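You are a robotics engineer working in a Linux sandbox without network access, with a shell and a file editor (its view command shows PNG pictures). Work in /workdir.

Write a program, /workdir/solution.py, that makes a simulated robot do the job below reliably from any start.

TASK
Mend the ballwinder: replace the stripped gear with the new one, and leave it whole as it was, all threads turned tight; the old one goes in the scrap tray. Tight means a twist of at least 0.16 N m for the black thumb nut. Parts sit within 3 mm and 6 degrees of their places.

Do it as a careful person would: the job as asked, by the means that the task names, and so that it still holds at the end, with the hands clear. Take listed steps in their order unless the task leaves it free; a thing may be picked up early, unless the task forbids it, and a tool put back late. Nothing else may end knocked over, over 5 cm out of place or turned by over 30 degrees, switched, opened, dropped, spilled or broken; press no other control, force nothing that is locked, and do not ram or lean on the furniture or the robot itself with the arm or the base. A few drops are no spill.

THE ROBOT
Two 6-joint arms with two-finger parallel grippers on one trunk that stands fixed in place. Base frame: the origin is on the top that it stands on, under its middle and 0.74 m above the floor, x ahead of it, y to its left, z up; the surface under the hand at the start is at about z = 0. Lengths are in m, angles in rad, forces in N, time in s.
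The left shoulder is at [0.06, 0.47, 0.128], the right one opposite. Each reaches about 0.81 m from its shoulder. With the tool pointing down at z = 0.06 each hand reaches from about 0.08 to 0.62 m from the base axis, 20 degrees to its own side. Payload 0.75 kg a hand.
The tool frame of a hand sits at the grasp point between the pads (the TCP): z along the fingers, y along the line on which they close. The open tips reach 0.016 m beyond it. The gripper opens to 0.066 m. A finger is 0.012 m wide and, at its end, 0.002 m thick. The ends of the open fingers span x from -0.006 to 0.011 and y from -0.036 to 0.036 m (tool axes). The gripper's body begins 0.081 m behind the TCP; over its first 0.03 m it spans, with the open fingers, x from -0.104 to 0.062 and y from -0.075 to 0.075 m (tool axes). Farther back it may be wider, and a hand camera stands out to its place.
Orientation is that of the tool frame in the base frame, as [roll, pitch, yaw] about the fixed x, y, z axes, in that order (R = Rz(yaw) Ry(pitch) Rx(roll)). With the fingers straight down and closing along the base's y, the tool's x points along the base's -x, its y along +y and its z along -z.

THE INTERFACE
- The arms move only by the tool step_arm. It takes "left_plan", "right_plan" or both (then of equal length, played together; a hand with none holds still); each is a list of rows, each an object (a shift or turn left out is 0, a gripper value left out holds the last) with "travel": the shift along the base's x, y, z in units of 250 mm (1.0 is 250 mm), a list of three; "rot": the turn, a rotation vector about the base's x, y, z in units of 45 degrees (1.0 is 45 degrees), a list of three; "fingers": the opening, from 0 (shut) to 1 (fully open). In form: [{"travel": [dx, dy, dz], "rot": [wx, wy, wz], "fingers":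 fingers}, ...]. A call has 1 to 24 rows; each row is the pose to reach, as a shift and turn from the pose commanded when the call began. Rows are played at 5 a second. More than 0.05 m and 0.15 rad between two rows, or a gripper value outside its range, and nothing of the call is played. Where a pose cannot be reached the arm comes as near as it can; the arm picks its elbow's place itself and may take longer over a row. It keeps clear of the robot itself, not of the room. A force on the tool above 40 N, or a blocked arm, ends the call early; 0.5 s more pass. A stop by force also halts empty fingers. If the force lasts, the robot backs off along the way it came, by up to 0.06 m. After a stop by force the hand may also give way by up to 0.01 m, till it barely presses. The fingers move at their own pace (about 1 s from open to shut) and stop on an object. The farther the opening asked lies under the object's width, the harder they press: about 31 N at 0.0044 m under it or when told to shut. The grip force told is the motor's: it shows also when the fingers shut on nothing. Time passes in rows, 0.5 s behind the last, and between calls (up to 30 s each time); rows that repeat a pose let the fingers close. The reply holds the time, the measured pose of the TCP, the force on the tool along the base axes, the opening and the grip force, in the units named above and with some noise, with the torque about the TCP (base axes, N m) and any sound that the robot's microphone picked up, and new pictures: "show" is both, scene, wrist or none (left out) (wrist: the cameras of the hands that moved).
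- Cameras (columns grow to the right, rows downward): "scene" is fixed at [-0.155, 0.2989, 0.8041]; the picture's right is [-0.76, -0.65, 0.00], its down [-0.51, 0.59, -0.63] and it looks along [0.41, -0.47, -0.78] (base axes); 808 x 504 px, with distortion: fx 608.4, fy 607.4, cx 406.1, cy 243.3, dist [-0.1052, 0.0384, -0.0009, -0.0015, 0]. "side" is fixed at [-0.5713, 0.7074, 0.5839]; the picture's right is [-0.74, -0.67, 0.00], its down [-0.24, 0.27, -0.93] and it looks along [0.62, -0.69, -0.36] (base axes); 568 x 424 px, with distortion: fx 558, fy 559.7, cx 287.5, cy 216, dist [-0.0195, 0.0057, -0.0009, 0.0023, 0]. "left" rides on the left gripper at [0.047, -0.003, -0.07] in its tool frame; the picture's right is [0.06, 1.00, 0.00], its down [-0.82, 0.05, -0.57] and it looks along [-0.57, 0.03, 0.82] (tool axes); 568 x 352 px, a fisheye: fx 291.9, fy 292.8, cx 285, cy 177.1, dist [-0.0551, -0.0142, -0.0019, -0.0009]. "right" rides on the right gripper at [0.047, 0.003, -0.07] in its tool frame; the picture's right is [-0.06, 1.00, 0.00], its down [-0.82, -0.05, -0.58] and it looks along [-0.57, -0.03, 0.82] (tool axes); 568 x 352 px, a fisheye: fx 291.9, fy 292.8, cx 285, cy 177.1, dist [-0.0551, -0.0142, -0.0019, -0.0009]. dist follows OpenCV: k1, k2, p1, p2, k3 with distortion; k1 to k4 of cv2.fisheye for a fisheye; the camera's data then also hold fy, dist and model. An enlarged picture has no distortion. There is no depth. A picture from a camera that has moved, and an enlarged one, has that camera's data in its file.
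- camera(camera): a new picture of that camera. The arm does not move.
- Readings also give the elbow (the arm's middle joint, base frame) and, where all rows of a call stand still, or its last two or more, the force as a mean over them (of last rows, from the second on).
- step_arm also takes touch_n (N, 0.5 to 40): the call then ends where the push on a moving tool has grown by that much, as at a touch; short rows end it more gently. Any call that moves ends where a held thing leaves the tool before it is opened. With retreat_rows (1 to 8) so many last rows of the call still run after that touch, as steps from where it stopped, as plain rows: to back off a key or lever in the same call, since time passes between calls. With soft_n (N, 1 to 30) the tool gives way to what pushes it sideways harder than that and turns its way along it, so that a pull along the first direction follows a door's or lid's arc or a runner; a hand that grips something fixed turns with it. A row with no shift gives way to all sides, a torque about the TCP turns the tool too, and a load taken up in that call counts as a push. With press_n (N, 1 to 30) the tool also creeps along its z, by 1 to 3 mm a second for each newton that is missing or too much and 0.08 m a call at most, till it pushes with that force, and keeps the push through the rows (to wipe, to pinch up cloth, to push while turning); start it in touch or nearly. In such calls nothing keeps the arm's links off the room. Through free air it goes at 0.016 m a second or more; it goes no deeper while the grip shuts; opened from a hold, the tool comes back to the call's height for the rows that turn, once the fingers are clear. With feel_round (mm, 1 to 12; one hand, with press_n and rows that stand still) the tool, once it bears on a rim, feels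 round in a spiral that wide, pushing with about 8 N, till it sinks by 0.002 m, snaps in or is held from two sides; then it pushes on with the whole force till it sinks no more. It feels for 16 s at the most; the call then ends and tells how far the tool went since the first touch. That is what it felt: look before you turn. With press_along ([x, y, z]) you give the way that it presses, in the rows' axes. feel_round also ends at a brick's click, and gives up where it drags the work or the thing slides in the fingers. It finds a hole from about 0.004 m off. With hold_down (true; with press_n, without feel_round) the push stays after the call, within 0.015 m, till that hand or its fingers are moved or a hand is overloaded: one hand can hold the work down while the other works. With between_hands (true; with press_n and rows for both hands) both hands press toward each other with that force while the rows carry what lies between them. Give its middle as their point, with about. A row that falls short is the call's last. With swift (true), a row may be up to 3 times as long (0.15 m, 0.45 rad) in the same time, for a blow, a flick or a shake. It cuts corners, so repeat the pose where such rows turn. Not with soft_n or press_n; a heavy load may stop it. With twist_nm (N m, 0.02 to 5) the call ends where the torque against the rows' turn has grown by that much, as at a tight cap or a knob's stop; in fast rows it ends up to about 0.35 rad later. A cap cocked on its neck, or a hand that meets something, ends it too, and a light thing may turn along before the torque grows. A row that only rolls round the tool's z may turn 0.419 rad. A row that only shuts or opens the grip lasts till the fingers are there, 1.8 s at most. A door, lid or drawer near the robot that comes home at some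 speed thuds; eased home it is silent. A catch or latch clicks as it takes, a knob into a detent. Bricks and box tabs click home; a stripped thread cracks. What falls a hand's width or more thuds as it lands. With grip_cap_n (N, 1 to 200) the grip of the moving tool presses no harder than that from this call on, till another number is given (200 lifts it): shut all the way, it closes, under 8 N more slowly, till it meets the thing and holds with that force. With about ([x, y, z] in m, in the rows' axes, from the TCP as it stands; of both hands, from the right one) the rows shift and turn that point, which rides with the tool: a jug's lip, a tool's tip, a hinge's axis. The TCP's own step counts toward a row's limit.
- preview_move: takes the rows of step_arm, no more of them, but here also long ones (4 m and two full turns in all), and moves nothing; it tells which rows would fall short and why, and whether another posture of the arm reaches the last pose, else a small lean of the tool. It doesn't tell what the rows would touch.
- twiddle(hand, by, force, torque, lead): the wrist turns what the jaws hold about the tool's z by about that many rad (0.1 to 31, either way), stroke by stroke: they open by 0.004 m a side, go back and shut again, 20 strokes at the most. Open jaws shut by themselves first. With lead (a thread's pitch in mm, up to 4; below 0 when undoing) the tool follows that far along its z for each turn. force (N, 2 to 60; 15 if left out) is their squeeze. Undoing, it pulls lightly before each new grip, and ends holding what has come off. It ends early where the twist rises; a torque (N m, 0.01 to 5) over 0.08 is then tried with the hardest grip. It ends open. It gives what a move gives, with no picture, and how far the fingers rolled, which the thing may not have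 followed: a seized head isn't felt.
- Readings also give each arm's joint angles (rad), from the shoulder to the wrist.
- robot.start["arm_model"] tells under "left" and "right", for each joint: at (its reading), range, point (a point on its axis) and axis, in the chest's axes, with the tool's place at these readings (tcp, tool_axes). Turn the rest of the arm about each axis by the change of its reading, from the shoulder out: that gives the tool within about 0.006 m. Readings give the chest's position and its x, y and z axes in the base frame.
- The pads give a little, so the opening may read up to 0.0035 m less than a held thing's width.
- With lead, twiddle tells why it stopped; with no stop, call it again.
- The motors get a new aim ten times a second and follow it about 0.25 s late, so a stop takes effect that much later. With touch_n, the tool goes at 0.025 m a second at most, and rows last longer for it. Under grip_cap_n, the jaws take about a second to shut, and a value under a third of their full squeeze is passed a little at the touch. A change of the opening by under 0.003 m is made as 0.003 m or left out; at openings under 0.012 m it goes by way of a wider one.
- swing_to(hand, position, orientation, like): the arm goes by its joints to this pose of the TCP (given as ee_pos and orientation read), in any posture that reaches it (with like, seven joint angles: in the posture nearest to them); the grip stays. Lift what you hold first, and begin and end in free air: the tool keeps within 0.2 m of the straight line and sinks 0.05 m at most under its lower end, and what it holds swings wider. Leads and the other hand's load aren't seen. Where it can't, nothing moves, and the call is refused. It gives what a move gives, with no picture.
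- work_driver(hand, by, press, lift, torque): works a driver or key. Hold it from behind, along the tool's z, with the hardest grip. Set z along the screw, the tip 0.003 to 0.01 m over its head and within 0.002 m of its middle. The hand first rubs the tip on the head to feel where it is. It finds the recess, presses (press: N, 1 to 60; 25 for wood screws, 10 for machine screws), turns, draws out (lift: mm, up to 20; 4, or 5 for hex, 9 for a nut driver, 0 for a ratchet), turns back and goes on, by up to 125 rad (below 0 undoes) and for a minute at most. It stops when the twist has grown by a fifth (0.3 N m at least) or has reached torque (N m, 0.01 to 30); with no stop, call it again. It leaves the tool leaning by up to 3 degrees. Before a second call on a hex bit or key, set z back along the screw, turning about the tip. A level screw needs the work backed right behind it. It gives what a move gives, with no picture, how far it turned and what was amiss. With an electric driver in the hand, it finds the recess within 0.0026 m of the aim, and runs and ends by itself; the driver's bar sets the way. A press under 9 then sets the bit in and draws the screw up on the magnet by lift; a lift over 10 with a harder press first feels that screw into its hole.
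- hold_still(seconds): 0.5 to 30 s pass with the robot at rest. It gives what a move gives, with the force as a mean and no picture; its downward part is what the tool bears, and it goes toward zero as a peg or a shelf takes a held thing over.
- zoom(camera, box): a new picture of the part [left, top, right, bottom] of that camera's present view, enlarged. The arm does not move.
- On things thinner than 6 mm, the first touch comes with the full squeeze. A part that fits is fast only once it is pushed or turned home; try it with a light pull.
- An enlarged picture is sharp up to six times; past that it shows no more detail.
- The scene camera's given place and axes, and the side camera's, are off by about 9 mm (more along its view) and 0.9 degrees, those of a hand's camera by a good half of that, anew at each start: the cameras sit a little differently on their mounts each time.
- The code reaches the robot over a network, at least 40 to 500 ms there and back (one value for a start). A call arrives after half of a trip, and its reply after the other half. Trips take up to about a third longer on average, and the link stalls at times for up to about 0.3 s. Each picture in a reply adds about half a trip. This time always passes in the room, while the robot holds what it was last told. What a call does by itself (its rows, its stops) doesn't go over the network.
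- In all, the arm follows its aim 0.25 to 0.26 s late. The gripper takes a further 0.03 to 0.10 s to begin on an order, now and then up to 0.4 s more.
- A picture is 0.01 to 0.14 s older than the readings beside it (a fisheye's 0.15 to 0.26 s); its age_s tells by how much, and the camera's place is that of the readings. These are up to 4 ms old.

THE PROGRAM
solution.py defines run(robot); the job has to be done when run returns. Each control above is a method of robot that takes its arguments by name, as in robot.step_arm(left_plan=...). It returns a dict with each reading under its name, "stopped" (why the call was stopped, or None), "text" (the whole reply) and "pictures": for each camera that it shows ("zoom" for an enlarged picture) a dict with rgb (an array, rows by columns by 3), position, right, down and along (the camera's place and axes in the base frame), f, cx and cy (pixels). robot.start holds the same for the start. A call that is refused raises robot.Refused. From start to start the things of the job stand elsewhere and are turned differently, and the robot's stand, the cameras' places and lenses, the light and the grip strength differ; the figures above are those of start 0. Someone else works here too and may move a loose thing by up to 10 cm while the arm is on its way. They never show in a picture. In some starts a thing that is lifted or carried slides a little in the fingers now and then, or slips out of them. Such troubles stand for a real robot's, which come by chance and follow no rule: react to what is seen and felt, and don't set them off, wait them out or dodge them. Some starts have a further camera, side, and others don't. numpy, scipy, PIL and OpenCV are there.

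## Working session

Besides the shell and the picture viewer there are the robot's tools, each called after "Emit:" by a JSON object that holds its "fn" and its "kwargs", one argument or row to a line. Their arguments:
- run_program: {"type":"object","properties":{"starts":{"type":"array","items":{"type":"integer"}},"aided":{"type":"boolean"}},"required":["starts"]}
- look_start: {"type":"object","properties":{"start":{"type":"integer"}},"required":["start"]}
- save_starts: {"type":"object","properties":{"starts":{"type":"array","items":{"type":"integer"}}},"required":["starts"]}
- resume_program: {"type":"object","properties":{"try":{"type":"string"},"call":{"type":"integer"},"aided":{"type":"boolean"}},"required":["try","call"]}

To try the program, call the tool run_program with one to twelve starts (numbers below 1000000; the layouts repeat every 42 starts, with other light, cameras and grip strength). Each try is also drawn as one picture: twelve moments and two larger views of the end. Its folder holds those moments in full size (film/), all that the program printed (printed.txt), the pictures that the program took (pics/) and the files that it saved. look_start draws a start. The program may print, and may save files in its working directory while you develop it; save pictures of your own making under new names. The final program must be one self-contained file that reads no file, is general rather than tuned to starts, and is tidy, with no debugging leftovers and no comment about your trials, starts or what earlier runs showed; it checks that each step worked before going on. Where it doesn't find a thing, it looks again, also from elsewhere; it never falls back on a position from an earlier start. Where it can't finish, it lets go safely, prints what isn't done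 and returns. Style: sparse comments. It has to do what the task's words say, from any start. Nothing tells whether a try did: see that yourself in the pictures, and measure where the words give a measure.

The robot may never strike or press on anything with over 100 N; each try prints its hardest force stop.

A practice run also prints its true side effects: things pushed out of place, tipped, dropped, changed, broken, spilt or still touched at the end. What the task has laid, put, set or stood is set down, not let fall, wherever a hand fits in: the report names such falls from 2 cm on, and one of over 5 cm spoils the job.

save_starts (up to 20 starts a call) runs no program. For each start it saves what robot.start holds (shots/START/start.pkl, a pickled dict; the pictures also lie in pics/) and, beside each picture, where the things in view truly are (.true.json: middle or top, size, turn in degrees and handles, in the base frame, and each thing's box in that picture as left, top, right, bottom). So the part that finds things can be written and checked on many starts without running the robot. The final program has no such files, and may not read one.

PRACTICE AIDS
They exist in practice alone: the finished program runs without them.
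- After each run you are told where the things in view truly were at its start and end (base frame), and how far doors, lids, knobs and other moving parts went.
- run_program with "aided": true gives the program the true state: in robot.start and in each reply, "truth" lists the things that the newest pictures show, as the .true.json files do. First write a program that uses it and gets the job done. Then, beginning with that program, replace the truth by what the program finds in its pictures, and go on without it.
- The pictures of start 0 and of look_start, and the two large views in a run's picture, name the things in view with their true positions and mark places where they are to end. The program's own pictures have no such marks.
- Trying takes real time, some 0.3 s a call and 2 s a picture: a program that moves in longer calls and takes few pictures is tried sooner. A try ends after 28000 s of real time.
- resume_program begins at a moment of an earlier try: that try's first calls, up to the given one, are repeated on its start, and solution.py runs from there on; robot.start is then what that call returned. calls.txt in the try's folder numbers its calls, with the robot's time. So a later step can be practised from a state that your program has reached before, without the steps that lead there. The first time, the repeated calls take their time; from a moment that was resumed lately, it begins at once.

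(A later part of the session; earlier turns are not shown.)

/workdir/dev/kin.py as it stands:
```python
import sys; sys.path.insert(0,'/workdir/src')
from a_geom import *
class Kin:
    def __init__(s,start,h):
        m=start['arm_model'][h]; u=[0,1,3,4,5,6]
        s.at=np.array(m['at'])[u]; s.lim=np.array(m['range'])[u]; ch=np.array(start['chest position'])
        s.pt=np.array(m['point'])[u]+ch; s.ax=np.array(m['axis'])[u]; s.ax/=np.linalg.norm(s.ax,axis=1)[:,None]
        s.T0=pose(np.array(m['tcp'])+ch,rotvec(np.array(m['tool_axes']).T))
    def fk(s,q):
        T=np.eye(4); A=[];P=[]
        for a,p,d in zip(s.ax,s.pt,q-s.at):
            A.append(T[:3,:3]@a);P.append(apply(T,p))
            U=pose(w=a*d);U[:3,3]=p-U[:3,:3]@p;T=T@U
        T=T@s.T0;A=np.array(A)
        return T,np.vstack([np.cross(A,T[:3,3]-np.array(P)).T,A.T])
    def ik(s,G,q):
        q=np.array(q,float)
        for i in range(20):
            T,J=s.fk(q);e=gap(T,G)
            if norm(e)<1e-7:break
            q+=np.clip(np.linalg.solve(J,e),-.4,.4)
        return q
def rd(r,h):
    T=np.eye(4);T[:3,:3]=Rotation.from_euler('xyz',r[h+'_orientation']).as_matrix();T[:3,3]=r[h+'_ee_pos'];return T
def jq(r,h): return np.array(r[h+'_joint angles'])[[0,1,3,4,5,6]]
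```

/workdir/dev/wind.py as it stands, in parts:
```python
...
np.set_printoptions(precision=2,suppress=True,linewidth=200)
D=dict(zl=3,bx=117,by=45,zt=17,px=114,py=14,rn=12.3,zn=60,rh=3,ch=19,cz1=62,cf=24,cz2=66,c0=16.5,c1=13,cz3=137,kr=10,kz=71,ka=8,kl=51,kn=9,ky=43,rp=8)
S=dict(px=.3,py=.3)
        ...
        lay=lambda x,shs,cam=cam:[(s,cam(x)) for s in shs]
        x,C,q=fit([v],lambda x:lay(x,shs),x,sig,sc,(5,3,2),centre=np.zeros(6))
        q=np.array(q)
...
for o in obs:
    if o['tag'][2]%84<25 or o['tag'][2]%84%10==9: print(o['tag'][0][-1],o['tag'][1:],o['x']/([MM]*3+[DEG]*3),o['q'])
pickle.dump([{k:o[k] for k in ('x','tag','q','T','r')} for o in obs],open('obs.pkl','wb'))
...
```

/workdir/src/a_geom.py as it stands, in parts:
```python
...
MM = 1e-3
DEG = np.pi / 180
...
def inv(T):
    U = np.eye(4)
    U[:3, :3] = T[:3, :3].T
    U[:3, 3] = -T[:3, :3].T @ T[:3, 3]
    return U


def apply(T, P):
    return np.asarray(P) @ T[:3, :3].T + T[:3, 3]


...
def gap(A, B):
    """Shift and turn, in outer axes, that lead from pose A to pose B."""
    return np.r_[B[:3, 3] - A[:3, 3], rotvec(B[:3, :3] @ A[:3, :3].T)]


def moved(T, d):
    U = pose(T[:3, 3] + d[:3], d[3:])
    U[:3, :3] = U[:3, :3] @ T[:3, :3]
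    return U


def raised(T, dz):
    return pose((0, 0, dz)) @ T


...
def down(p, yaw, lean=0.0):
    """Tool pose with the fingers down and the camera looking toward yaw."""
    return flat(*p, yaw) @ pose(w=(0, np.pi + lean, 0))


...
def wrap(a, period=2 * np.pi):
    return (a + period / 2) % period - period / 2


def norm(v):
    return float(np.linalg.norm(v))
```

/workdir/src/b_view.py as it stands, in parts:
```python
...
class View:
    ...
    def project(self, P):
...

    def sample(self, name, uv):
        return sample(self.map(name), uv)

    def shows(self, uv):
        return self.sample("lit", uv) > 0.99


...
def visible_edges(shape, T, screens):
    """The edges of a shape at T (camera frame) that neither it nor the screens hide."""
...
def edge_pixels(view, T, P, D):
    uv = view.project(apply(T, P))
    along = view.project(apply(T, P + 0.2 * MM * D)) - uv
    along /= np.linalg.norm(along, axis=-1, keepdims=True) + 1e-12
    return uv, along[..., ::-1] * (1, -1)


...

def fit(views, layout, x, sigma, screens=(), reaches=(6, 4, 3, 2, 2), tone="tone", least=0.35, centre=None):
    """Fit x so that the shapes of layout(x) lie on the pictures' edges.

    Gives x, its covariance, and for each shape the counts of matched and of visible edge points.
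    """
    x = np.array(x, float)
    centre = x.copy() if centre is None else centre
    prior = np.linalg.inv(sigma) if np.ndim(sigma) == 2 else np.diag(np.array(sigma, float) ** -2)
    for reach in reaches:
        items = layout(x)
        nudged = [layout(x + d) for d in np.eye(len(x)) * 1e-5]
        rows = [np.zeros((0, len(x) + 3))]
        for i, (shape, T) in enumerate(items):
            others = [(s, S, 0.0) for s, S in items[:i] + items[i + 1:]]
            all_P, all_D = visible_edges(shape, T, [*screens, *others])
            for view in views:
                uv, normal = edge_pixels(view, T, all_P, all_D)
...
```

View /workdir/dev/a.png

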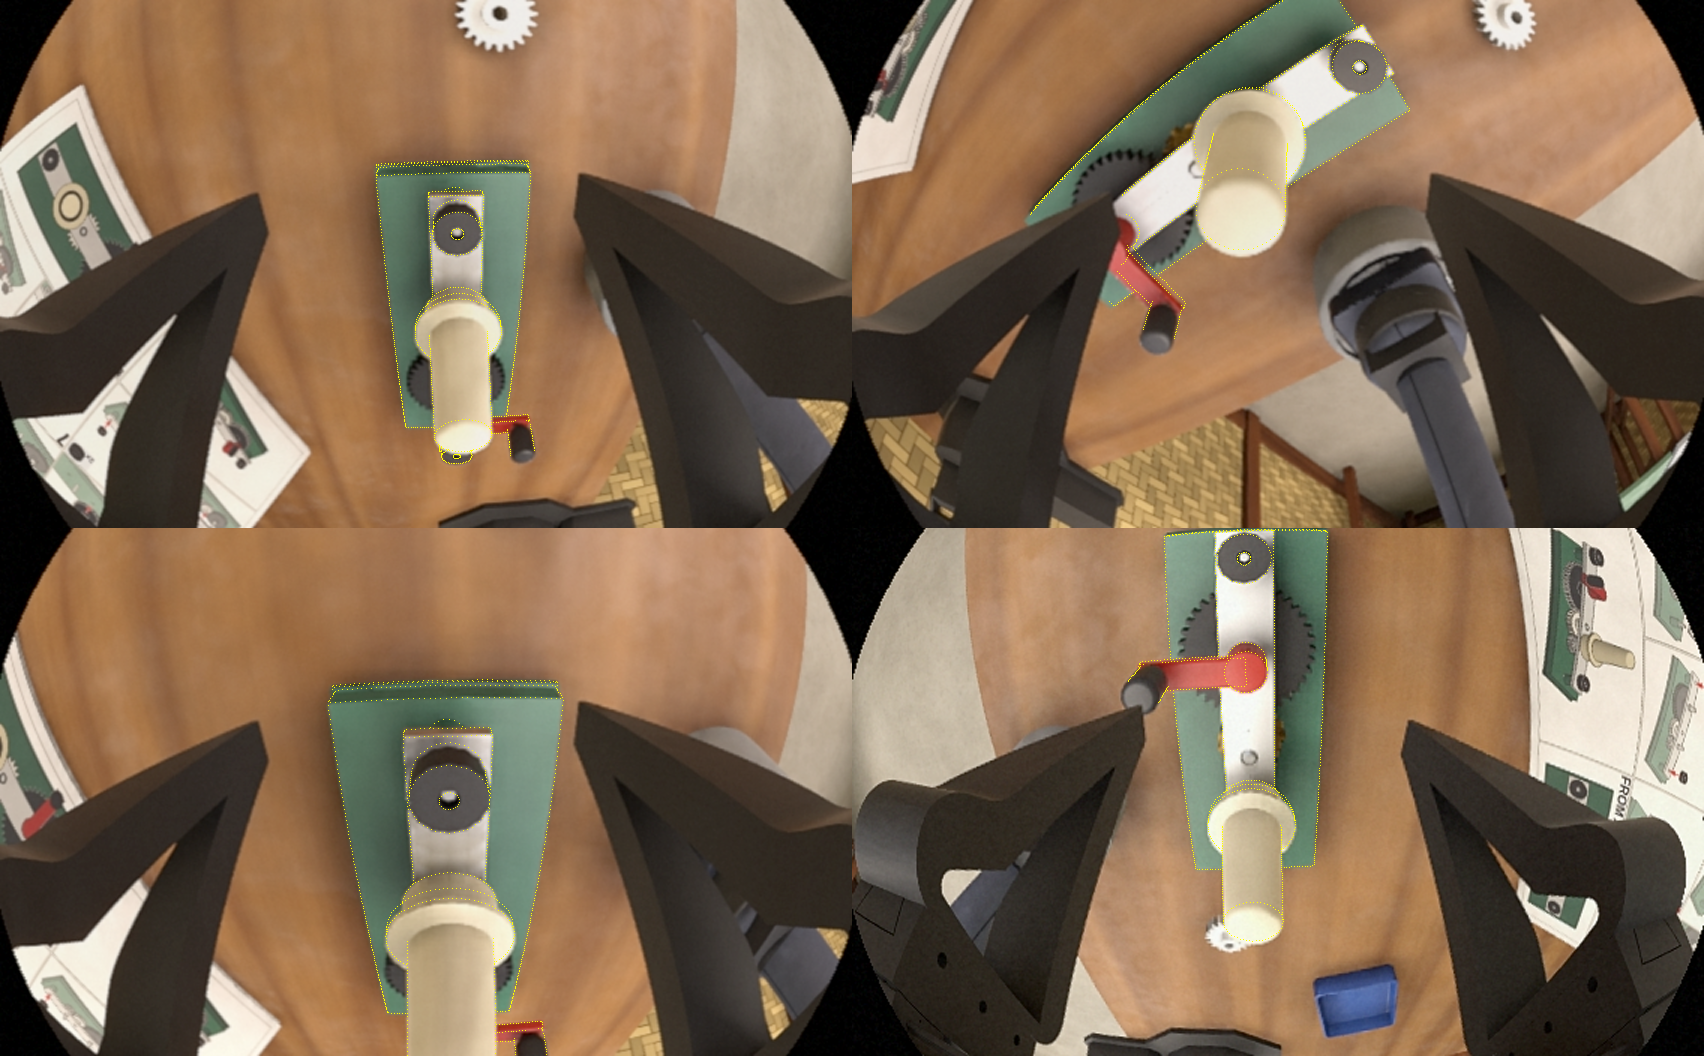

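```bash
cd /workdir; python3 - <<'E'
s=open('src/b_view.py').read()
s=s.replace('''    def sample(self, name, uv):''','''    def edge_distances(self):
        """Distance to the nearest edge, for each of eight edge directions."""
        if "edges" not in self.maps:
            root = cv2.GaussianBlur(np.sqrt(self.rgb + 10), (0, 0), 0.9)
            gx, gy = (cv2.Sobel(root, cv2.CV_32F, *d) * 25 for d in ((1, 0), (0, 1)))
            channel = (gx * gx + gy * gy).argmax(-1)[..., None]
            gx, gy = (np.take_along_axis(g, channel, -1)[..., 0] for g in (gx, gy))
            edge = cv2.Canny(gx.astype(np.int16), gy.astype(np.int16), 30, 60, L2gradient=True) * self.maps["lit"] > 0
            angle = np.arctan2(gy, gx)
            self.maps["edges"] = np.array([
                cv2.distanceTransform(np.uint8(~edge | (abs(wrap(angle - k * np.pi / 8, np.pi)) > 0.4)),
                                      cv2.DIST_L2, 3) for k in range(8)])
        return self.maps["edges"]

    def sample(self, name, uv):''')
s=s.replace('''def fit(views''','''def firmness(sigma):
    return np.linalg.inv(sigma) if np.ndim(sigma) == 2 else np.diag(np.array(sigma, float) ** -2)


def seek(view, layout, x, sigma, screens=()):
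    """Random search around x, ever finer, for the place where the shapes' edges meet the picture's."""
    rng = np.random.default_rng(0)
    x = np.array(x, float)
    items = layout(x)
    nudged = [layout(x + d) for d in np.eye(len(x)) * 1e-5]
    found = []
    for i, (shape, T) in enumerate(items):
        P, D = visible_edges(shape, T, [*screens, *[(s, S, 0.0) for s, S in items[:i] + items[i + 1:]]])
        uv, normal = edge_pixels(view, T, P, D)
        J = np.stack([view.project(apply(n[i][1], P)) - uv for n in nudged], -1) * 1e5
        seen = view.shows(uv)
        found.append((uv[seen], normal[seen], J[seen]))
    uv, normal, J = (np.concatenate(m) for m in zip(*found))
    if len(uv) < 10:
        return x
    way = np.round(np.arctan2(normal[:, 1], normal[:, 0]) * 8 / np.pi).astype(int) % 8
    share = np.bincount(way)[way] ** -0.7
    used = rng.choice(len(uv), min(len(uv), 300), False, share / share.sum())
    uv, way, J = uv[used], way[used], J[used].reshape(-1, len(x))
    distances, prior, motion = view.edge_distances(), firmness(sigma), J.T @ J / len(uv)
    limit = np.array(distances.shape[:0:-1]) - 1
    spread = np.sqrt(np.trace(np.linalg.solve(prior, motion)))
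    best = np.zeros((1, len(x)))
    for stage, scale in enumerate(np.geomspace(max(spread / 2.5, 1.5), 0.5, 7)):
        cover = np.linalg.inv(prior + motion / scale ** 2 if stage else prior / 1.5)
        tries = rng.multivariate_normal(0 * x, cover, 800 if stage else 2500, check_valid="ignore")
        tries = np.r_[best, tries + best[np.arange(len(tries)) % len(best)]]
        at = np.clip(np.rint(uv + (tries @ J.T).reshape(len(tries), -1, 2)), 0, limit).astype(int)
        cost = np.minimum(distances[way, at[..., 1], at[..., 0]] / (1.5 * scale + 1.5), 1).mean(1)
        cost += 0.002 * ((tries @ prior) * tries).sum(1)
        best = tries[cost.argsort()[:max(60 >> stage, 8)]]
    return x + best[0]


def fit(views''')
s=s.replace("    prior = np.linalg.inv(sigma) if np.ndim(sigma) == 2 else np.diag(np.array(sigma, float) ** -2)\n","    prior = firmness(sigma)\n")
open('src/b_view.py','w').write(s)
s=open('dev/wind.py').read()
s=s.replace("D=dict(zl=3,bx=117,by=45,zt=17,px=114,py=14,rn=12.3,zn=60,rh=3,ch=19,cz1=62,cf=24,cz2=66,c0=16.5,c1=13,cz3=137,kr=10,kz=71,ka=8,kl=51,kn=9,ky=43,rp=8)","D=dict(zl=3,bx=116.6,by=44.8,zt=17,px=114,py=14,rn=12.3,zn=59.6,rh=3,ch=19,cz1=62,cf=24.2,cz2=67,c0=16.3,c1=12.9,cz3=137.5,kr=10,kz=70,ka=7,kl=50,kn=8.2,ky=43,rp=8)")
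s=s.replace("        x,C,q=fit([v],lambda x:lay(x,shs),x,sig,sc,(5,3,2)","        x=seek(v,lambda x:lay(x,shs),x,[6*MM]*3+[2*DEG]*3,sc)\n        x,C,q=fit([v],lambda x:lay(x,shs),x,sig,sc,(3,2,2)")
s=s.replace("o['x']/([MM]*3+[DEG]*3),o['q'])","' '.join('%.1f'%a for a in o['x']/([MM]*3+[DEG]*3)),end=' | ')").replace("o['tag'][1:]","o['tag'][2]")
open('dev/wind.py','w').write(s)
E
cd dev; time python3 wind.py
```

```text
median res 0.32391103357076645
{'zl': (3.15, 0.07), 'bx': (116.21, 0.03), 'by': (44.59, 0.02), 'zt': (16.51, 0.06), 'px': (114.52, 0.04), 'py': (14.07, 0.01), 'rn': (12.17, 0.02), 'zn': (59.53, 0.06), 'rh': (3.19, 0.03), 'ch': (19.24, 0.04), 'cz1': (61.92, 0.14), 'cf': (24.25, 0.02), 'cz2': (68.73, 0.06), 'c0': (16.24, 0.04), 'c1': (12.69, 0.03), 'cz3': (138.12, 0.09), 'kr': (9.86, 0.03), 'kz': (69.65, 0.06), 'ka': (6.68, 0.03), 'kl': (49.71, 0.07), 'kn': (8.13, 0.03), 'ky': (43.11, 0.04), 'rp': (7.7, 0.06)}
0 10 10.8 -7.9 4.3 -1.9 -1.8 0.9 | 0 11 8.5 -8.2 3.0 -1.9 -2.0 0.5 | 0 12 7.4 -2.1 3.1 -1.8 -2.1 -0.4 | 0 13 4.2 -1.2 2.9 -2.1 -2.8 -0.9 | 0 14 7.8 -1.9 4.1 -2.0 -1.9 1.7 | 0 15 8.2 -1.5 2.4 -1.8 -1.9 1.7 | 0 16 9.0 -0.6 2.3 -1.5 -2.2 1.5 | 0 17 6.2 -1.1 3.5 -1.1 -2.1 -1.3 | 0 18 4.6 4.6 3.1 -3.2 -1.6 1.1 | 0 19 11.9 -0.8 8.2 -2.0 -1.6 1.5 | 0 20 7.9 -3.9 5.8 -1.9 -1.6 2.1 | 0 21 1.9 -3.3 -1.8 -3.0 -0.9 3.5 | 0 22 7.2 -6.3 1.3 -0.3 -1.1 2.0 | 0 23 8.0 -2.3 -4.7 -1.8 -1.7 1.7 | 0 24 7.3 -6.6 1.9 -1.7 -1.9 1.6 | 0 29 7.2 -2.8 1.7 -1.9 -1.8 1.7 | 0 39 8.3 -2.8 1.6 -1.8 -1.7 1.7 | 0 49 8.3 -3.1 2.2 -1.8 -1.8 1.5 | 0 59 7.5 -2.1 2.3 -1.9 -1.7 1.7 | 0 69 7.9 -2.5 2.0 -1.7 -1.7 1.5 | 0 79 7.6 -2.7 2.6 -1.8 -1.8 1.7 | 0 94 12.4 5.8 1.0 3.0 -3.9 -4.4 | 0 95 9.0 4.6 -1.8 3.0 -4.0 -4.5 | 0 96 8.7 2.8 -2.7 2.6 -4.3 -5.1 | 0 97 8.7 1.8 -2.4 2.6 -4.4 -5.2 | 0 98 8.5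 1.5 -1.6 2.9 -4.1 -3.8 | 0 99 8.0 1.4 -1.9 2.9 -4.2 -4.5 | 0 100 7.8 3.1 -0.4 2.1 -4.3 -3.9 | 0 101 8.2 0.4 -0.3 1.7 -3.4 -5.3 | 0 102 9.1 1.3 -1.1 4.0 -3.3 -4.8 | 0 103 12.6 3.8 2.7 3.2 -3.2 -5.6 | 0 104 9.5 7.0 3.6 3.0 -3.0 -6.3 | 0 105 1.4 9.4 -6.1 3.2 -3.2 -6.6 | 0 106 7.9 7.7 -1.6 1.8 -2.8 -6.2 | 0 107 9.6 4.9 -4.7 2.7 -3.4 -5.8 | 0 108 8.7 7.2 -1.4 2.8 -3.6 -5.8 | 0 113 8.5 4.9 -1.5 2.9 -3.5 -5.8 | 0 123 10.2 4.2 -1.4 2.6 -3.6 -5.8 | 0 133 9.4 4.3 -1.4 2.8 -3.5 -5.8 | 0 143 8.9 4.7 -1.7 2.8 -3.6 -5.7 | 0 153 9.6 4.5 -1.6 2.7 -3.5 -5.7 | 0 163 9.2 4.5 -1.4 2.8 -3.5 -5.8 | 8 10 5.4 -4.6 -1.6 -1.8 -0.4 -0.2 | 8 11 5.3 -4.2 -1.0 -1.8 -0.6 -0.3 | 8 12 4.8 -4.0 -1.0 -2.0 -0.6 -0.4 | 8 13 4.0 -4.3 -1.7 -2.0 -0.9 -0.4 | 8 14 5.4 -3.8 -0.9 -1.8 -0.6 -0.3 | 8 15 5.3 -4.2 -0.4 -1.7 -0.7 -0.4 | 8 16 5.8 -4.3 -1.1 -1.5 -0.9 -0.4 | 8 17 4.9 -3.4 0.0 -1.6 -0.8 -0.8 | 8 18 4.0 -3.5 0.2 -1.9 -0.7 -0.3 | 8 19 5.6 -5.2 -1.2 -1.9 -0.2 0.1 | 8 20 5.2 -5.3 -1.3 -1.9 -0.2 0.1 | 8 21 2.3 -5.5 -3.2 -1.7 0.2 0.8 | 8 22 4.6 -4.8 -2.3 -1.7 0.1 0.1 | 8 23 4.7 -4.8 -2.5 -1.8 -0.1 0.2 | 8 24 4.6 -4.9 -2.3 -1.9 -0.3 0.1 | 8 29 4.6 -4.4 -2.5 -1.8 -0.1 0.2 | 8 39 5.1 -4.7 -2.7 -1.7 -0.2 0.1 | 8 49 4.8 -4.6 -2.5 -1.8 -0.2 0.1 | 8 59 5.2 -4.4 -2.6 -1.9 -0.2 0.2 | 8 69 4.8 -4.7 -2.6 -1.7 -0.1 0.1 | 8 79 4.8 -4.7 -2.7 -1.7 -0.2 0.1 | 8 94 -3.4 -4.2 2.2 -1.0 -0.2 1.2 | 8 95 -3.6 -5.2 1.4 -0.8 -0.1 1.1 | 8 96 -4.3 -4.9 1.9 -0.8 -0.3 1.3 | 8 97 -2.9 -4.9 2.3 -0.7 -0.1 1.1 | 8 98 -3.6 -5.0 1.1 -0.9 -0.1 1.1 | 8 99 -3.8 -5.2 0.8 -0.8 -0.1 1.1 | 8 100 -4.0 -4.2 0.5 -1.1 -0.1 1.1 | 8 101 -3.7 -4.8 -0.9 -0.9 -0.3 1.0 | 8 102 -2.4 -3.9 2.0 -1.0 -0.5 1.1 | 8 103 -2.8 -2.5 2.2 -0.8 -0.5 1.2 | 8 104 -2.2 -1.8 2.4 -0.6 -0.5 1.2 | 8 105 -0.4 0.8 2.8 -0.7 -0.5 1.5 | 8 106 -3.0 -2.6 1.3 -0.8 -0.5 1.3 | 8 107 -3.5 -2.9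 1.4 -0.9 -0.4 1.3 | 8 108 -3.6 -3.4 1.5 -0.8 -0.2 1.3 | 8 113 -2.8 -3.6 1.6 -0.7 -0.2 1.1 | 8 123 -3.7 -3.1 2.0 -0.7 -0.3 1.3 | 8 133 -3.1 -3.2 2.0 -0.8 -0.3 1.3 | 8 143 -3.4 -3.6 2.1 -0.7 -0.2 1.3 | 8 153 -3.3 -3.2 1.9 -0.7 -0.2 1.4 | 8 163 -3.1 -3.3 2.2 -0.7 -0.3 1.3 | 
real	0m35.935s
user	0m49.123s
sys	0m1.546s
```

```bash
cd /workdir; cat > dev/fr2.py <<'E'
from kin import *; import pickle
np.set_printoptions(precision=2,suppress=True,linewidth=200)
for run in ('005_start0','005_start8'):
  st,log=pickle.load(open(f'/workdir/runs/{run}/log.pkl','rb'))
  for h in ('right','left'):
    K=Kin(st,h);S=[];Tq=[];Q=[];Q0=[]
    for i,l in enumerate(log):
        if l['h']!=h or (run[-1]=='8' and h=='right' and i>18): continue
        r=l['r'];T=rd(r,h);q0=jq(r,h);q=K.ik(T,q0);G=np.eye(4);G[:3,:3]=l['R'];G[:3,3]=l['p'];qc=K.ik(G,q0)
        S.append(qc-q);Tq.append(-K.fk(q)[1].T@np.r_[r[h+'_force'],r[h+'_wrist_torque']]);Q.append(q);Q0.append(q0)
    S=np.array(S);Tq=np.array(Tq);print(run,h,st[h+'_orientation'],(np.array(Q)-Q0).std(0)*1e3)
    for j in range(6):
        k,c=np.polyfit(S[:,j],Tq[:,j],1);print('  ',j,'k %.1f off %.1f mrad res %.3f Nm  range %.1f'%(k,-c/k*1e3,(Tq[:,j]-k*S[:,j]-c).std(),np.diff(np.percentile(S[:,j],[5,95]))[0]*500))
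  print(np.array(Q0)[25:45,0],np.array(Q)[25:45,0]*1e3)
E
cd dev; python3 fr2.py
```

```text
005_start0 right [-3.129, -0.009, -3.138] [0.83 0.68 0.88 0.68 0.94 1.02]
   0 k 0.2 off -12.3 mrad res 0.197 Nm  range 5.4
   1 k 15.2 off 15.6 mrad res 0.451 Nm  range 16.8
   2 k 78.3 off -5.9 mrad res 1.158 Nm  range 13.2
   3 k 9.8 off -19.5 mrad res 0.098 Nm  range 2.6
   4 k -8.3 off 13.7 mrad res 0.842 Nm  range 12.7
   5 k 0.4 off 10.6 mrad res 0.020 Nm  range 7.1
005_start0 left [3.128, -0.011, 3.136] [0.65 0.66 0.75 0.69 0.91 1.08]
   0 k 1.5 off 14.9 mrad res 0.150 Nm  range 5.5
   1 k 5.3 off 30.0 mrad res 0.392 Nm  range 12.3
   2 k 112.8 off 3.5 mrad res 1.047 Nm  range 10.9
   3 k -7.5 off -18.4 mrad res 0.101 Nm  range 3.2
   4 k 0.0 off -4279.1 mrad res 0.752 Nm  range 8.4
   5 k 1.3 off 12.2 mrad res 0.020 Nm  range 8.1
[1.28 1.27 1.26 1.26 1.26 1.26 1.27 1.28 1.28 1.29 1.3  1.3  1.31 1.32 1.32 1.31 1.3  1.3  1.29 1.29] [1280.78 1271.99 1265.3  1257.26 1257.26 1265.09 1273.02 1282.31 1285.61 1290.74 1296.98 1304.84 1309.4  1317.14 1317.13 1310.99 1303.53 1296.27 1291.01 1287.47]
005_start8 right [-3.131, -0.009, -3.14] [0.65 0.94 1.21 0.7  0.91 0.58]
   0 k 34.7 off 14.5 mrad res 0.141 Nm  range 4.5
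   1 k 12.2 off 0.4 mrad res 0.483 Nm  range 13.2
   2 k 43.5 off 4.9 mrad res 1.263 Nm  range 12.7
   3 k -8.2 off -18.5 mrad res 0.107 Nm  range 4.3
   4 k 30.8 off -6.5 mrad res 0.854 Nm  range 10.4
   5 k 0.7 off 21.7 mrad res 0.019 Nm  range 10.2
005_start8 left [3.127, -0.01, 3.136] [0.85 0.85 0.88 0.58 0.86 1.21]
   0 k 20.6 off 9.5 mrad res 0.156 Nm  range 4.9
   1 k 10.7 off 14.1 mrad res 0.382 Nm  range 11.6
   2 k 144.9 off 8.7 mrad res 0.826 Nm  range 11.2
   3 k -7.1 off -21.2 mrad res 0.108 Nm  range 3.2
   4 k -17.9 off -8.0 mrad res 0.744 Nm  range 7.4
   5 k 0.7 off 29.8 mrad res 0.023 Nm  range 6.8
[1.28 1.28 1.27 1.26 1.26 1.27 1.28 1.28 1.29 1.29 1.3  1.31 1.31 1.32 1.32 1.32 1.31 1.3  1.29 1.29] [1281.34 1276.15 1269.47 1263.65 1263.55 1270.11 1275.64 1281.34 1287.7  1296.14 1302.65 1307.09 1312.57 1320.42 1320.1  1315.85 1308.81 1302.94 1296.22 1293.68]
```

```bash
cd /workdir; cat > dev/fr2.py <<'E'
from kin import *; import pickle
np.set_printoptions(precision=2,suppress=True,linewidth=200)
for run in ('005_start0','005_start8'):
  st,log=pickle.load(open(f'/workdir/runs/{run}/log.pkl','rb'))
  for h in ('right','left'):
    K=Kin(st,h);E=[];F=[];JJ=[];TQ=[]
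    for i,l in enumerate(log):
        if l['h']!=h or (run[-1]=='8' and h=='right' and i>18): continue
        r=l['r'];T=rd(r,h);q0=jq(r,h);q=K.ik(T,q0);G=np.eye(4);G[:3,:3]=l['R'];G[:3,3]=l['p']
        E.append(gap(T,G));F.append(r[h+'_force']);TQ.append(r[h+'_wrist_torque']);JJ.append(np.linalg.inv(K.fk(q)[1]))
    E,F,JJ,TQ=map(np.array,(E,F,JJ,TQ))
    def S(p): return np.einsum('nij,nj->ni',JJ,E+p[6:12]*1e-3)
    def res(p): return np.r_[(np.einsum('nji,nj->ni',JJ,-S(p)*p[:6])[:,:3]-F).ravel(),p[6:]*.02]
    p=least_squares(res,np.r_[[50]*6,np.zeros(6)]).x;print(run,h,p,res(p).std());print('  ',np.percentile(S(p),[5,50,95],axis=0).T.ravel()*1e3)
    print('   start rot to nominal',gap(rd(st,h),down((0,0,0),0))[3:]*1e3)
E
cd dev; python3 fr2.py
```

```text
005_start0 right [ -3.68  86.54  43.71 -14.7  -26.27  -1.04  -3.24  -2.96   9.72  -8.41   6.58  43.94] 1.6721681227009073
   [  8.23  13.39  26.65 -25.71 -13.05   2.43 -28.95 -14.34  -1.91 -28.38 -15.8  -13.6   13.08  28.15  36.9  -32.28 -25.33 -13.23]
   start rot to nominal [12.61 -8.98 -3.65]
005_start0 left [  11.86   63.68   76.83   -1.04    8.48    0.2    24.77   -0.26    7.48  -18.05 -103.59   23.49] 1.2451289977337938
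   [ -11.99   -3.01    1.76  -21.86  -14.63    0.48  -16.26   -5.27    5.12 -126.3  -124.12  -94.93  -66.98  -38.56  -30.47   27.63   71.22   77.56]
   start rot to nominal [-13.62 -10.96   5.67]
005_start8 right [   7.44   95.89   29.63 -383.42  -94.07    3.63   -6.04    2.12    3.3     6.05   30.09   40.08] 1.5911429097292233
   [  7.01  13.19  27.55 -12.8    0.04   7.82 -27.45  -2.32   2.56   0.49  12.89  20.63  -8.58   2.74  12.79 -38.87 -23.45 -21.68]
   start rot to nominal [10.6  -8.99 -1.64]
005_start8 left [-36.07  80.71  78.1  -59.5   16.75  46.62   1.77  -6.97   6.85 -34.04  -5.85  -0.83] 0.9982528527308347
   [  3.66   7.43  13.48 -20.93 -11.49   0.99 -18.33  -6.71   3.42 -12.91 -11.58   1.31 -34.53 -26.91 -20.01  -0.58   4.36  11.94]
   start rot to nominal [-14.62  -9.96   5.67]
```

```bash
cd /workdir; cat > solution.py <<'E'
import sys; sys.path.insert(0,'/workdir/dev')
from kin import *
import pickle,time
f=lambda v:' '.join('%5.1f'%x for x in v)
def run(robot):
    h='right';K=Kin(robot.start,h);S={'c':rd(robot.start,h),'r':robot.start}
    def play(Ts,**k):
        rows=[]
        for T in Ts:
            d=gap(S['c'],T);rows.append(dict(travel=list(d[:3]/.25),rot=list(d[3:]/(np.pi/4))))
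        S['r']=robot.step_arm(right_plan=rows,**k);S['c']=Ts[-1];return rd(S['r'],h)
    def go(T,v=.03,**k):
        d=gap(S['c'],T);n=int(max(norm(d[:3])/v,norm(d[3:])/.14))+1
        return play([moved(S['c'],d*i/n) for i in range(1,n+1)],**k)
    print(robot.preview_move(right_plan=[dict(travel=[0,0,0])]))
    print(robot.preview_move(right_plan=[dict(travel=[3,0,0])]))
    print(robot.preview_move(right_plan=[dict(travel=[-1.3,.4,0])]))
    print('null',f(gap(S['c'],play([S['c']]))*1e3))
    G=down((.2,-.13,.07),np.pi/2);go(raised(G,.12));T=go(G)
    q=lambda T:K.ik(T,jq(S['r'],h))
    qg=q(G)
    for i in range(3): print('same',f((q(play([G]))-qg)*1e3))
    for i in range(3): print('hold',f((q(rd(robot.hold_still(seconds=1),h))-qg)*1e3))
    for sg in (1,-1):
        qc=q(S['c'])
        for i in range(26):
            qc=qc+sg*np.array([1,1.5,1.5,1,1,1])*1e-3;T=play([K.fk(qc)[0]]);print('step',sg,i,f((q(T)-qg)*1e3),'|',f(S['r']['right_force']))
    for i in range(6): print('appr',f(gap(G,play([K.fk(qg+a*np.array([1,-1,-1,1,1,1])*.03)[0] for a in (1,1,.6,.3,.15,.08,.04,.02,0)]))*1e3))
    for i in range(6):
        G2=moved(G,np.r_[np.array([1,-1,1])*i*.0007,0,0,0]);q2=q(G2)
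        print('dith',f(gap(G2,play([K.fk(q2+(-1)**(k//2)*(1-k/23)*np.array([.5,1.3,1,.5,1,.6])*.02)[0] for k in range(24)]))*1e3))
    for i in range(4):
        G2=moved(G,np.r_[np.array([1,-1,1])*i*.0007,0,0,0]);q2=q(G2)
        print('dith1',f(gap(G2,play([K.fk(q2+(-1)**k*(1-k/23)*np.array([.5,1.3,1,.5,1,.6])*.03)[0] for k in range(24)]))*1e3))
    for tn in (3,6,10):
        a=go(raised(S['c'],-.02));print('pre',a[:3,3],S['r']['right_force'])
        c0=S['c'];b=go(raised(S['c'],-.06),.004,touch_n=tn);print('touch',tn,b[:3,3],S['r']['stopped'],S['r']['right_force'],[l for l in S['r']['text'].split('\n') if not l.startswith(('left','right_','chest'))])
        b=go(S['c']);print('null',b[:3,3],S['r']['right_force'])
        b=go(raised(S['c'],.07-b[2,3]));print('up',f(gap(G,b)*1e3),S['r']['right_force']);S['c']=G
E
```

```text
(no output)
```

Emit:
{"fn": "run_program", "kwargs": {
  "starts": [0],
  "aided": true
}}

```text
start 0: the program crashed; ended at 100 s after 77 calls; force stops 0; side effects: none; picture: runs/006_start0/film.png
truly, at the start (base frame, m): large drive gear middle [0.14, 0.097, 0.035], turned -90.0 degrees; spindle pinion middle [0.14, 0.009, 0.035], turned -90.0 degrees; new gear middle [0.114, -0.157, 0.01], turned -24.0 degrees; bridge plate middle [0.14, 0.05, 0.042], turned -90.0 degrees; black thumb nut middle [0.14, 0.15, 0.052], turned -90.0 degrees; black thumb nut middle [0.14, -0.05, 0.052], turned -90.0 degrees; ballwinder crank middle [0.119, 0.097, 0.073], turned -90.0 degrees; winding cone middle [0.14, 0.009, 0.094], turned -90.0 degrees; stripped gear middle [0.14, 0.041, 0.028], turned -90.0 degrees; scrap tray top [0.249, -0.297, 0.004], turned -79.0 degrees; leaflet middle [0.445, 0.062, 0.133], turned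 -74.0 degrees; ballwinder base middle [0.14, 0.05, 0.029], turned -90.0 degrees; scrap tray middle [0.249, -0.297, 0.013], turned -79.0 degrees
truly, at the end (base frame, m): large drive gear middle [0.14, 0.097, 0.035], turned -90.0 degrees; spindle pinion middle [0.14, 0.009, 0.035], turned -90.0 degrees; new gear middle [0.114, -0.157, 0.01], turned -24.0 degrees; bridge plate middle [0.14, 0.05, 0.042], turned -90.0 degrees; black thumb nut middle [0.14, 0.15, 0.052], turned -90.0 degrees; black thumb nut middle [0.14, -0.05, 0.052], turned -90.0 degrees; ballwinder crank middle [0.119, 0.097, 0.073], turned -90.0 degrees; winding cone middle [0.14, 0.009, 0.094], turned -90.0 degrees; stripped gear middle [0.14, 0.041, 0.028], turned -90.0 degrees; scrap tray top [0.249, -0.297, 0.004], turned -79.0 degrees; scrap tray middle [0.249, -0.297, 0.013], turned -79.0 degrees; leaflet middle [0.445, 0.062, 0.133], turned -74.0 degrees; ballwinder base middle [0.14, 0.05, 0.029], turned -90.0 degrees
 4.6  20.4  31.3  40.1  28.5  -6.1 |  -0.2  -1.3  -2.1
step -1 11   2.9  20.0  28.8  39.0  33.2  -7.1 |  -0.1  -1.0  -3.4
step -1 12   1.0  21.1  25.1  39.1  32.7  -8.1 |   1.9   3.3  -2.4
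step -1 13   0.8  21.2  25.0  39.1  32.8  -8.4 |   0.1   1.6  -3.2
step -1 14   0.4  20.9  21.6  35.7  33.1  -7.2 |   0.1   0.7  -2.8
step -1 15   0.0  19.9  21.1  33.5  31.4  -5.6 |   0.7  -0.7  -1.9
step -1 16  -0.5  20.0  17.3  34.6  31.7 -13.7 |  -0.3   0.9  -2.9
step -1 17   0.5  18.9  17.3  30.7  25.8 -10.2 |   0.4   2.7  -2.2
step -1 18  -0.1  18.2  16.7  30.8  24.1 -12.9 |   0.4   1.1  -2.7
step -1 19  -2.9  17.5  16.9  30.6  24.6 -15.6 |  -0.4   1.0  -3.9
step -1 20  -2.8  14.5  15.8  28.2  23.4 -13.5 |   0.8   0.5  -3.3
step -1 21  -4.1  14.4  11.5  28.2  22.5 -15.9 |   0.6  -0.2  -4.1
step -1 22  -6.6  14.7   9.2  29.5  24.1 -19.0 |   0.0   1.2  -2.3
step -1 23  -5.7   9.3   9.5  25.9  21.2 -17.6 |   1.1   2.1  -2.8
step -1 24  -5.9   9.1   9.9  25.9  21.1 -17.7 |   0.4   0.1  -2.5
step -1 25  -7.0   9.4   4.6  25.8  18.5 -18.9 |   0.2   3.2  -2.3
appr  -2.2  -1.0   6.0   9.0  19.6   1.9
appr  -2.2  -0.3   7.0  11.0  22.6  -1.1
appr  -2.9  -1.2   6.8   5.0  20.6   3.8
appr  -2.0  -0.6   6.1  11.0  19.6  -2.1
appr  -1.9  -1.5   5.6  11.0  22.6   1.9
appr  -1.5  -0.1   7.4  10.0  16.6  -2.1
dith  -2.4  -4.3  -0.9 -14.0  26.6  -0.4
dith  -2.3  -4.8  -1.9 -12.0  29.6  -0.4
dith  -1.5  -4.0   1.4  -5.0  26.6   1.7
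dith  -2.5  -2.0   2.2  -2.0  24.6   1.8
dith  -2.2  -2.5   2.4  -3.0  24.6   1.8
dith  -2.2  -3.2   2.3  -4.0  24.6  -3.3
Traceback (most recent call last):
  File "solution.py", line 34, in run
    print('dith1',f(gap(G2,play([K.fk(q2+(-1)**k*(1-k/23)*np.array([.5,1.3,1,.5,1,.6])*.03)[0] for k in range(24)]))*1e3))
                           ~~~~^^^^^^^^^^^^^^^^^^^^^^^^^^^^^^^^^^^^^^^^^^^^^^^^^^^^^^^^^^^^^^^^^^^^^^^^^^^^^^^^^^^^
  File "solution.py", line 11, in play
    S['r']=robot.step_arm(right_plan=rows,**k);S['c']=Ts[-1];return rd(S['r'],h)
           ~~~~~~~~~~~~~~^^^^^^^^^^^^^^^^^^^^^
Refused: row 2 steps farther than a row can; nothing moved
```

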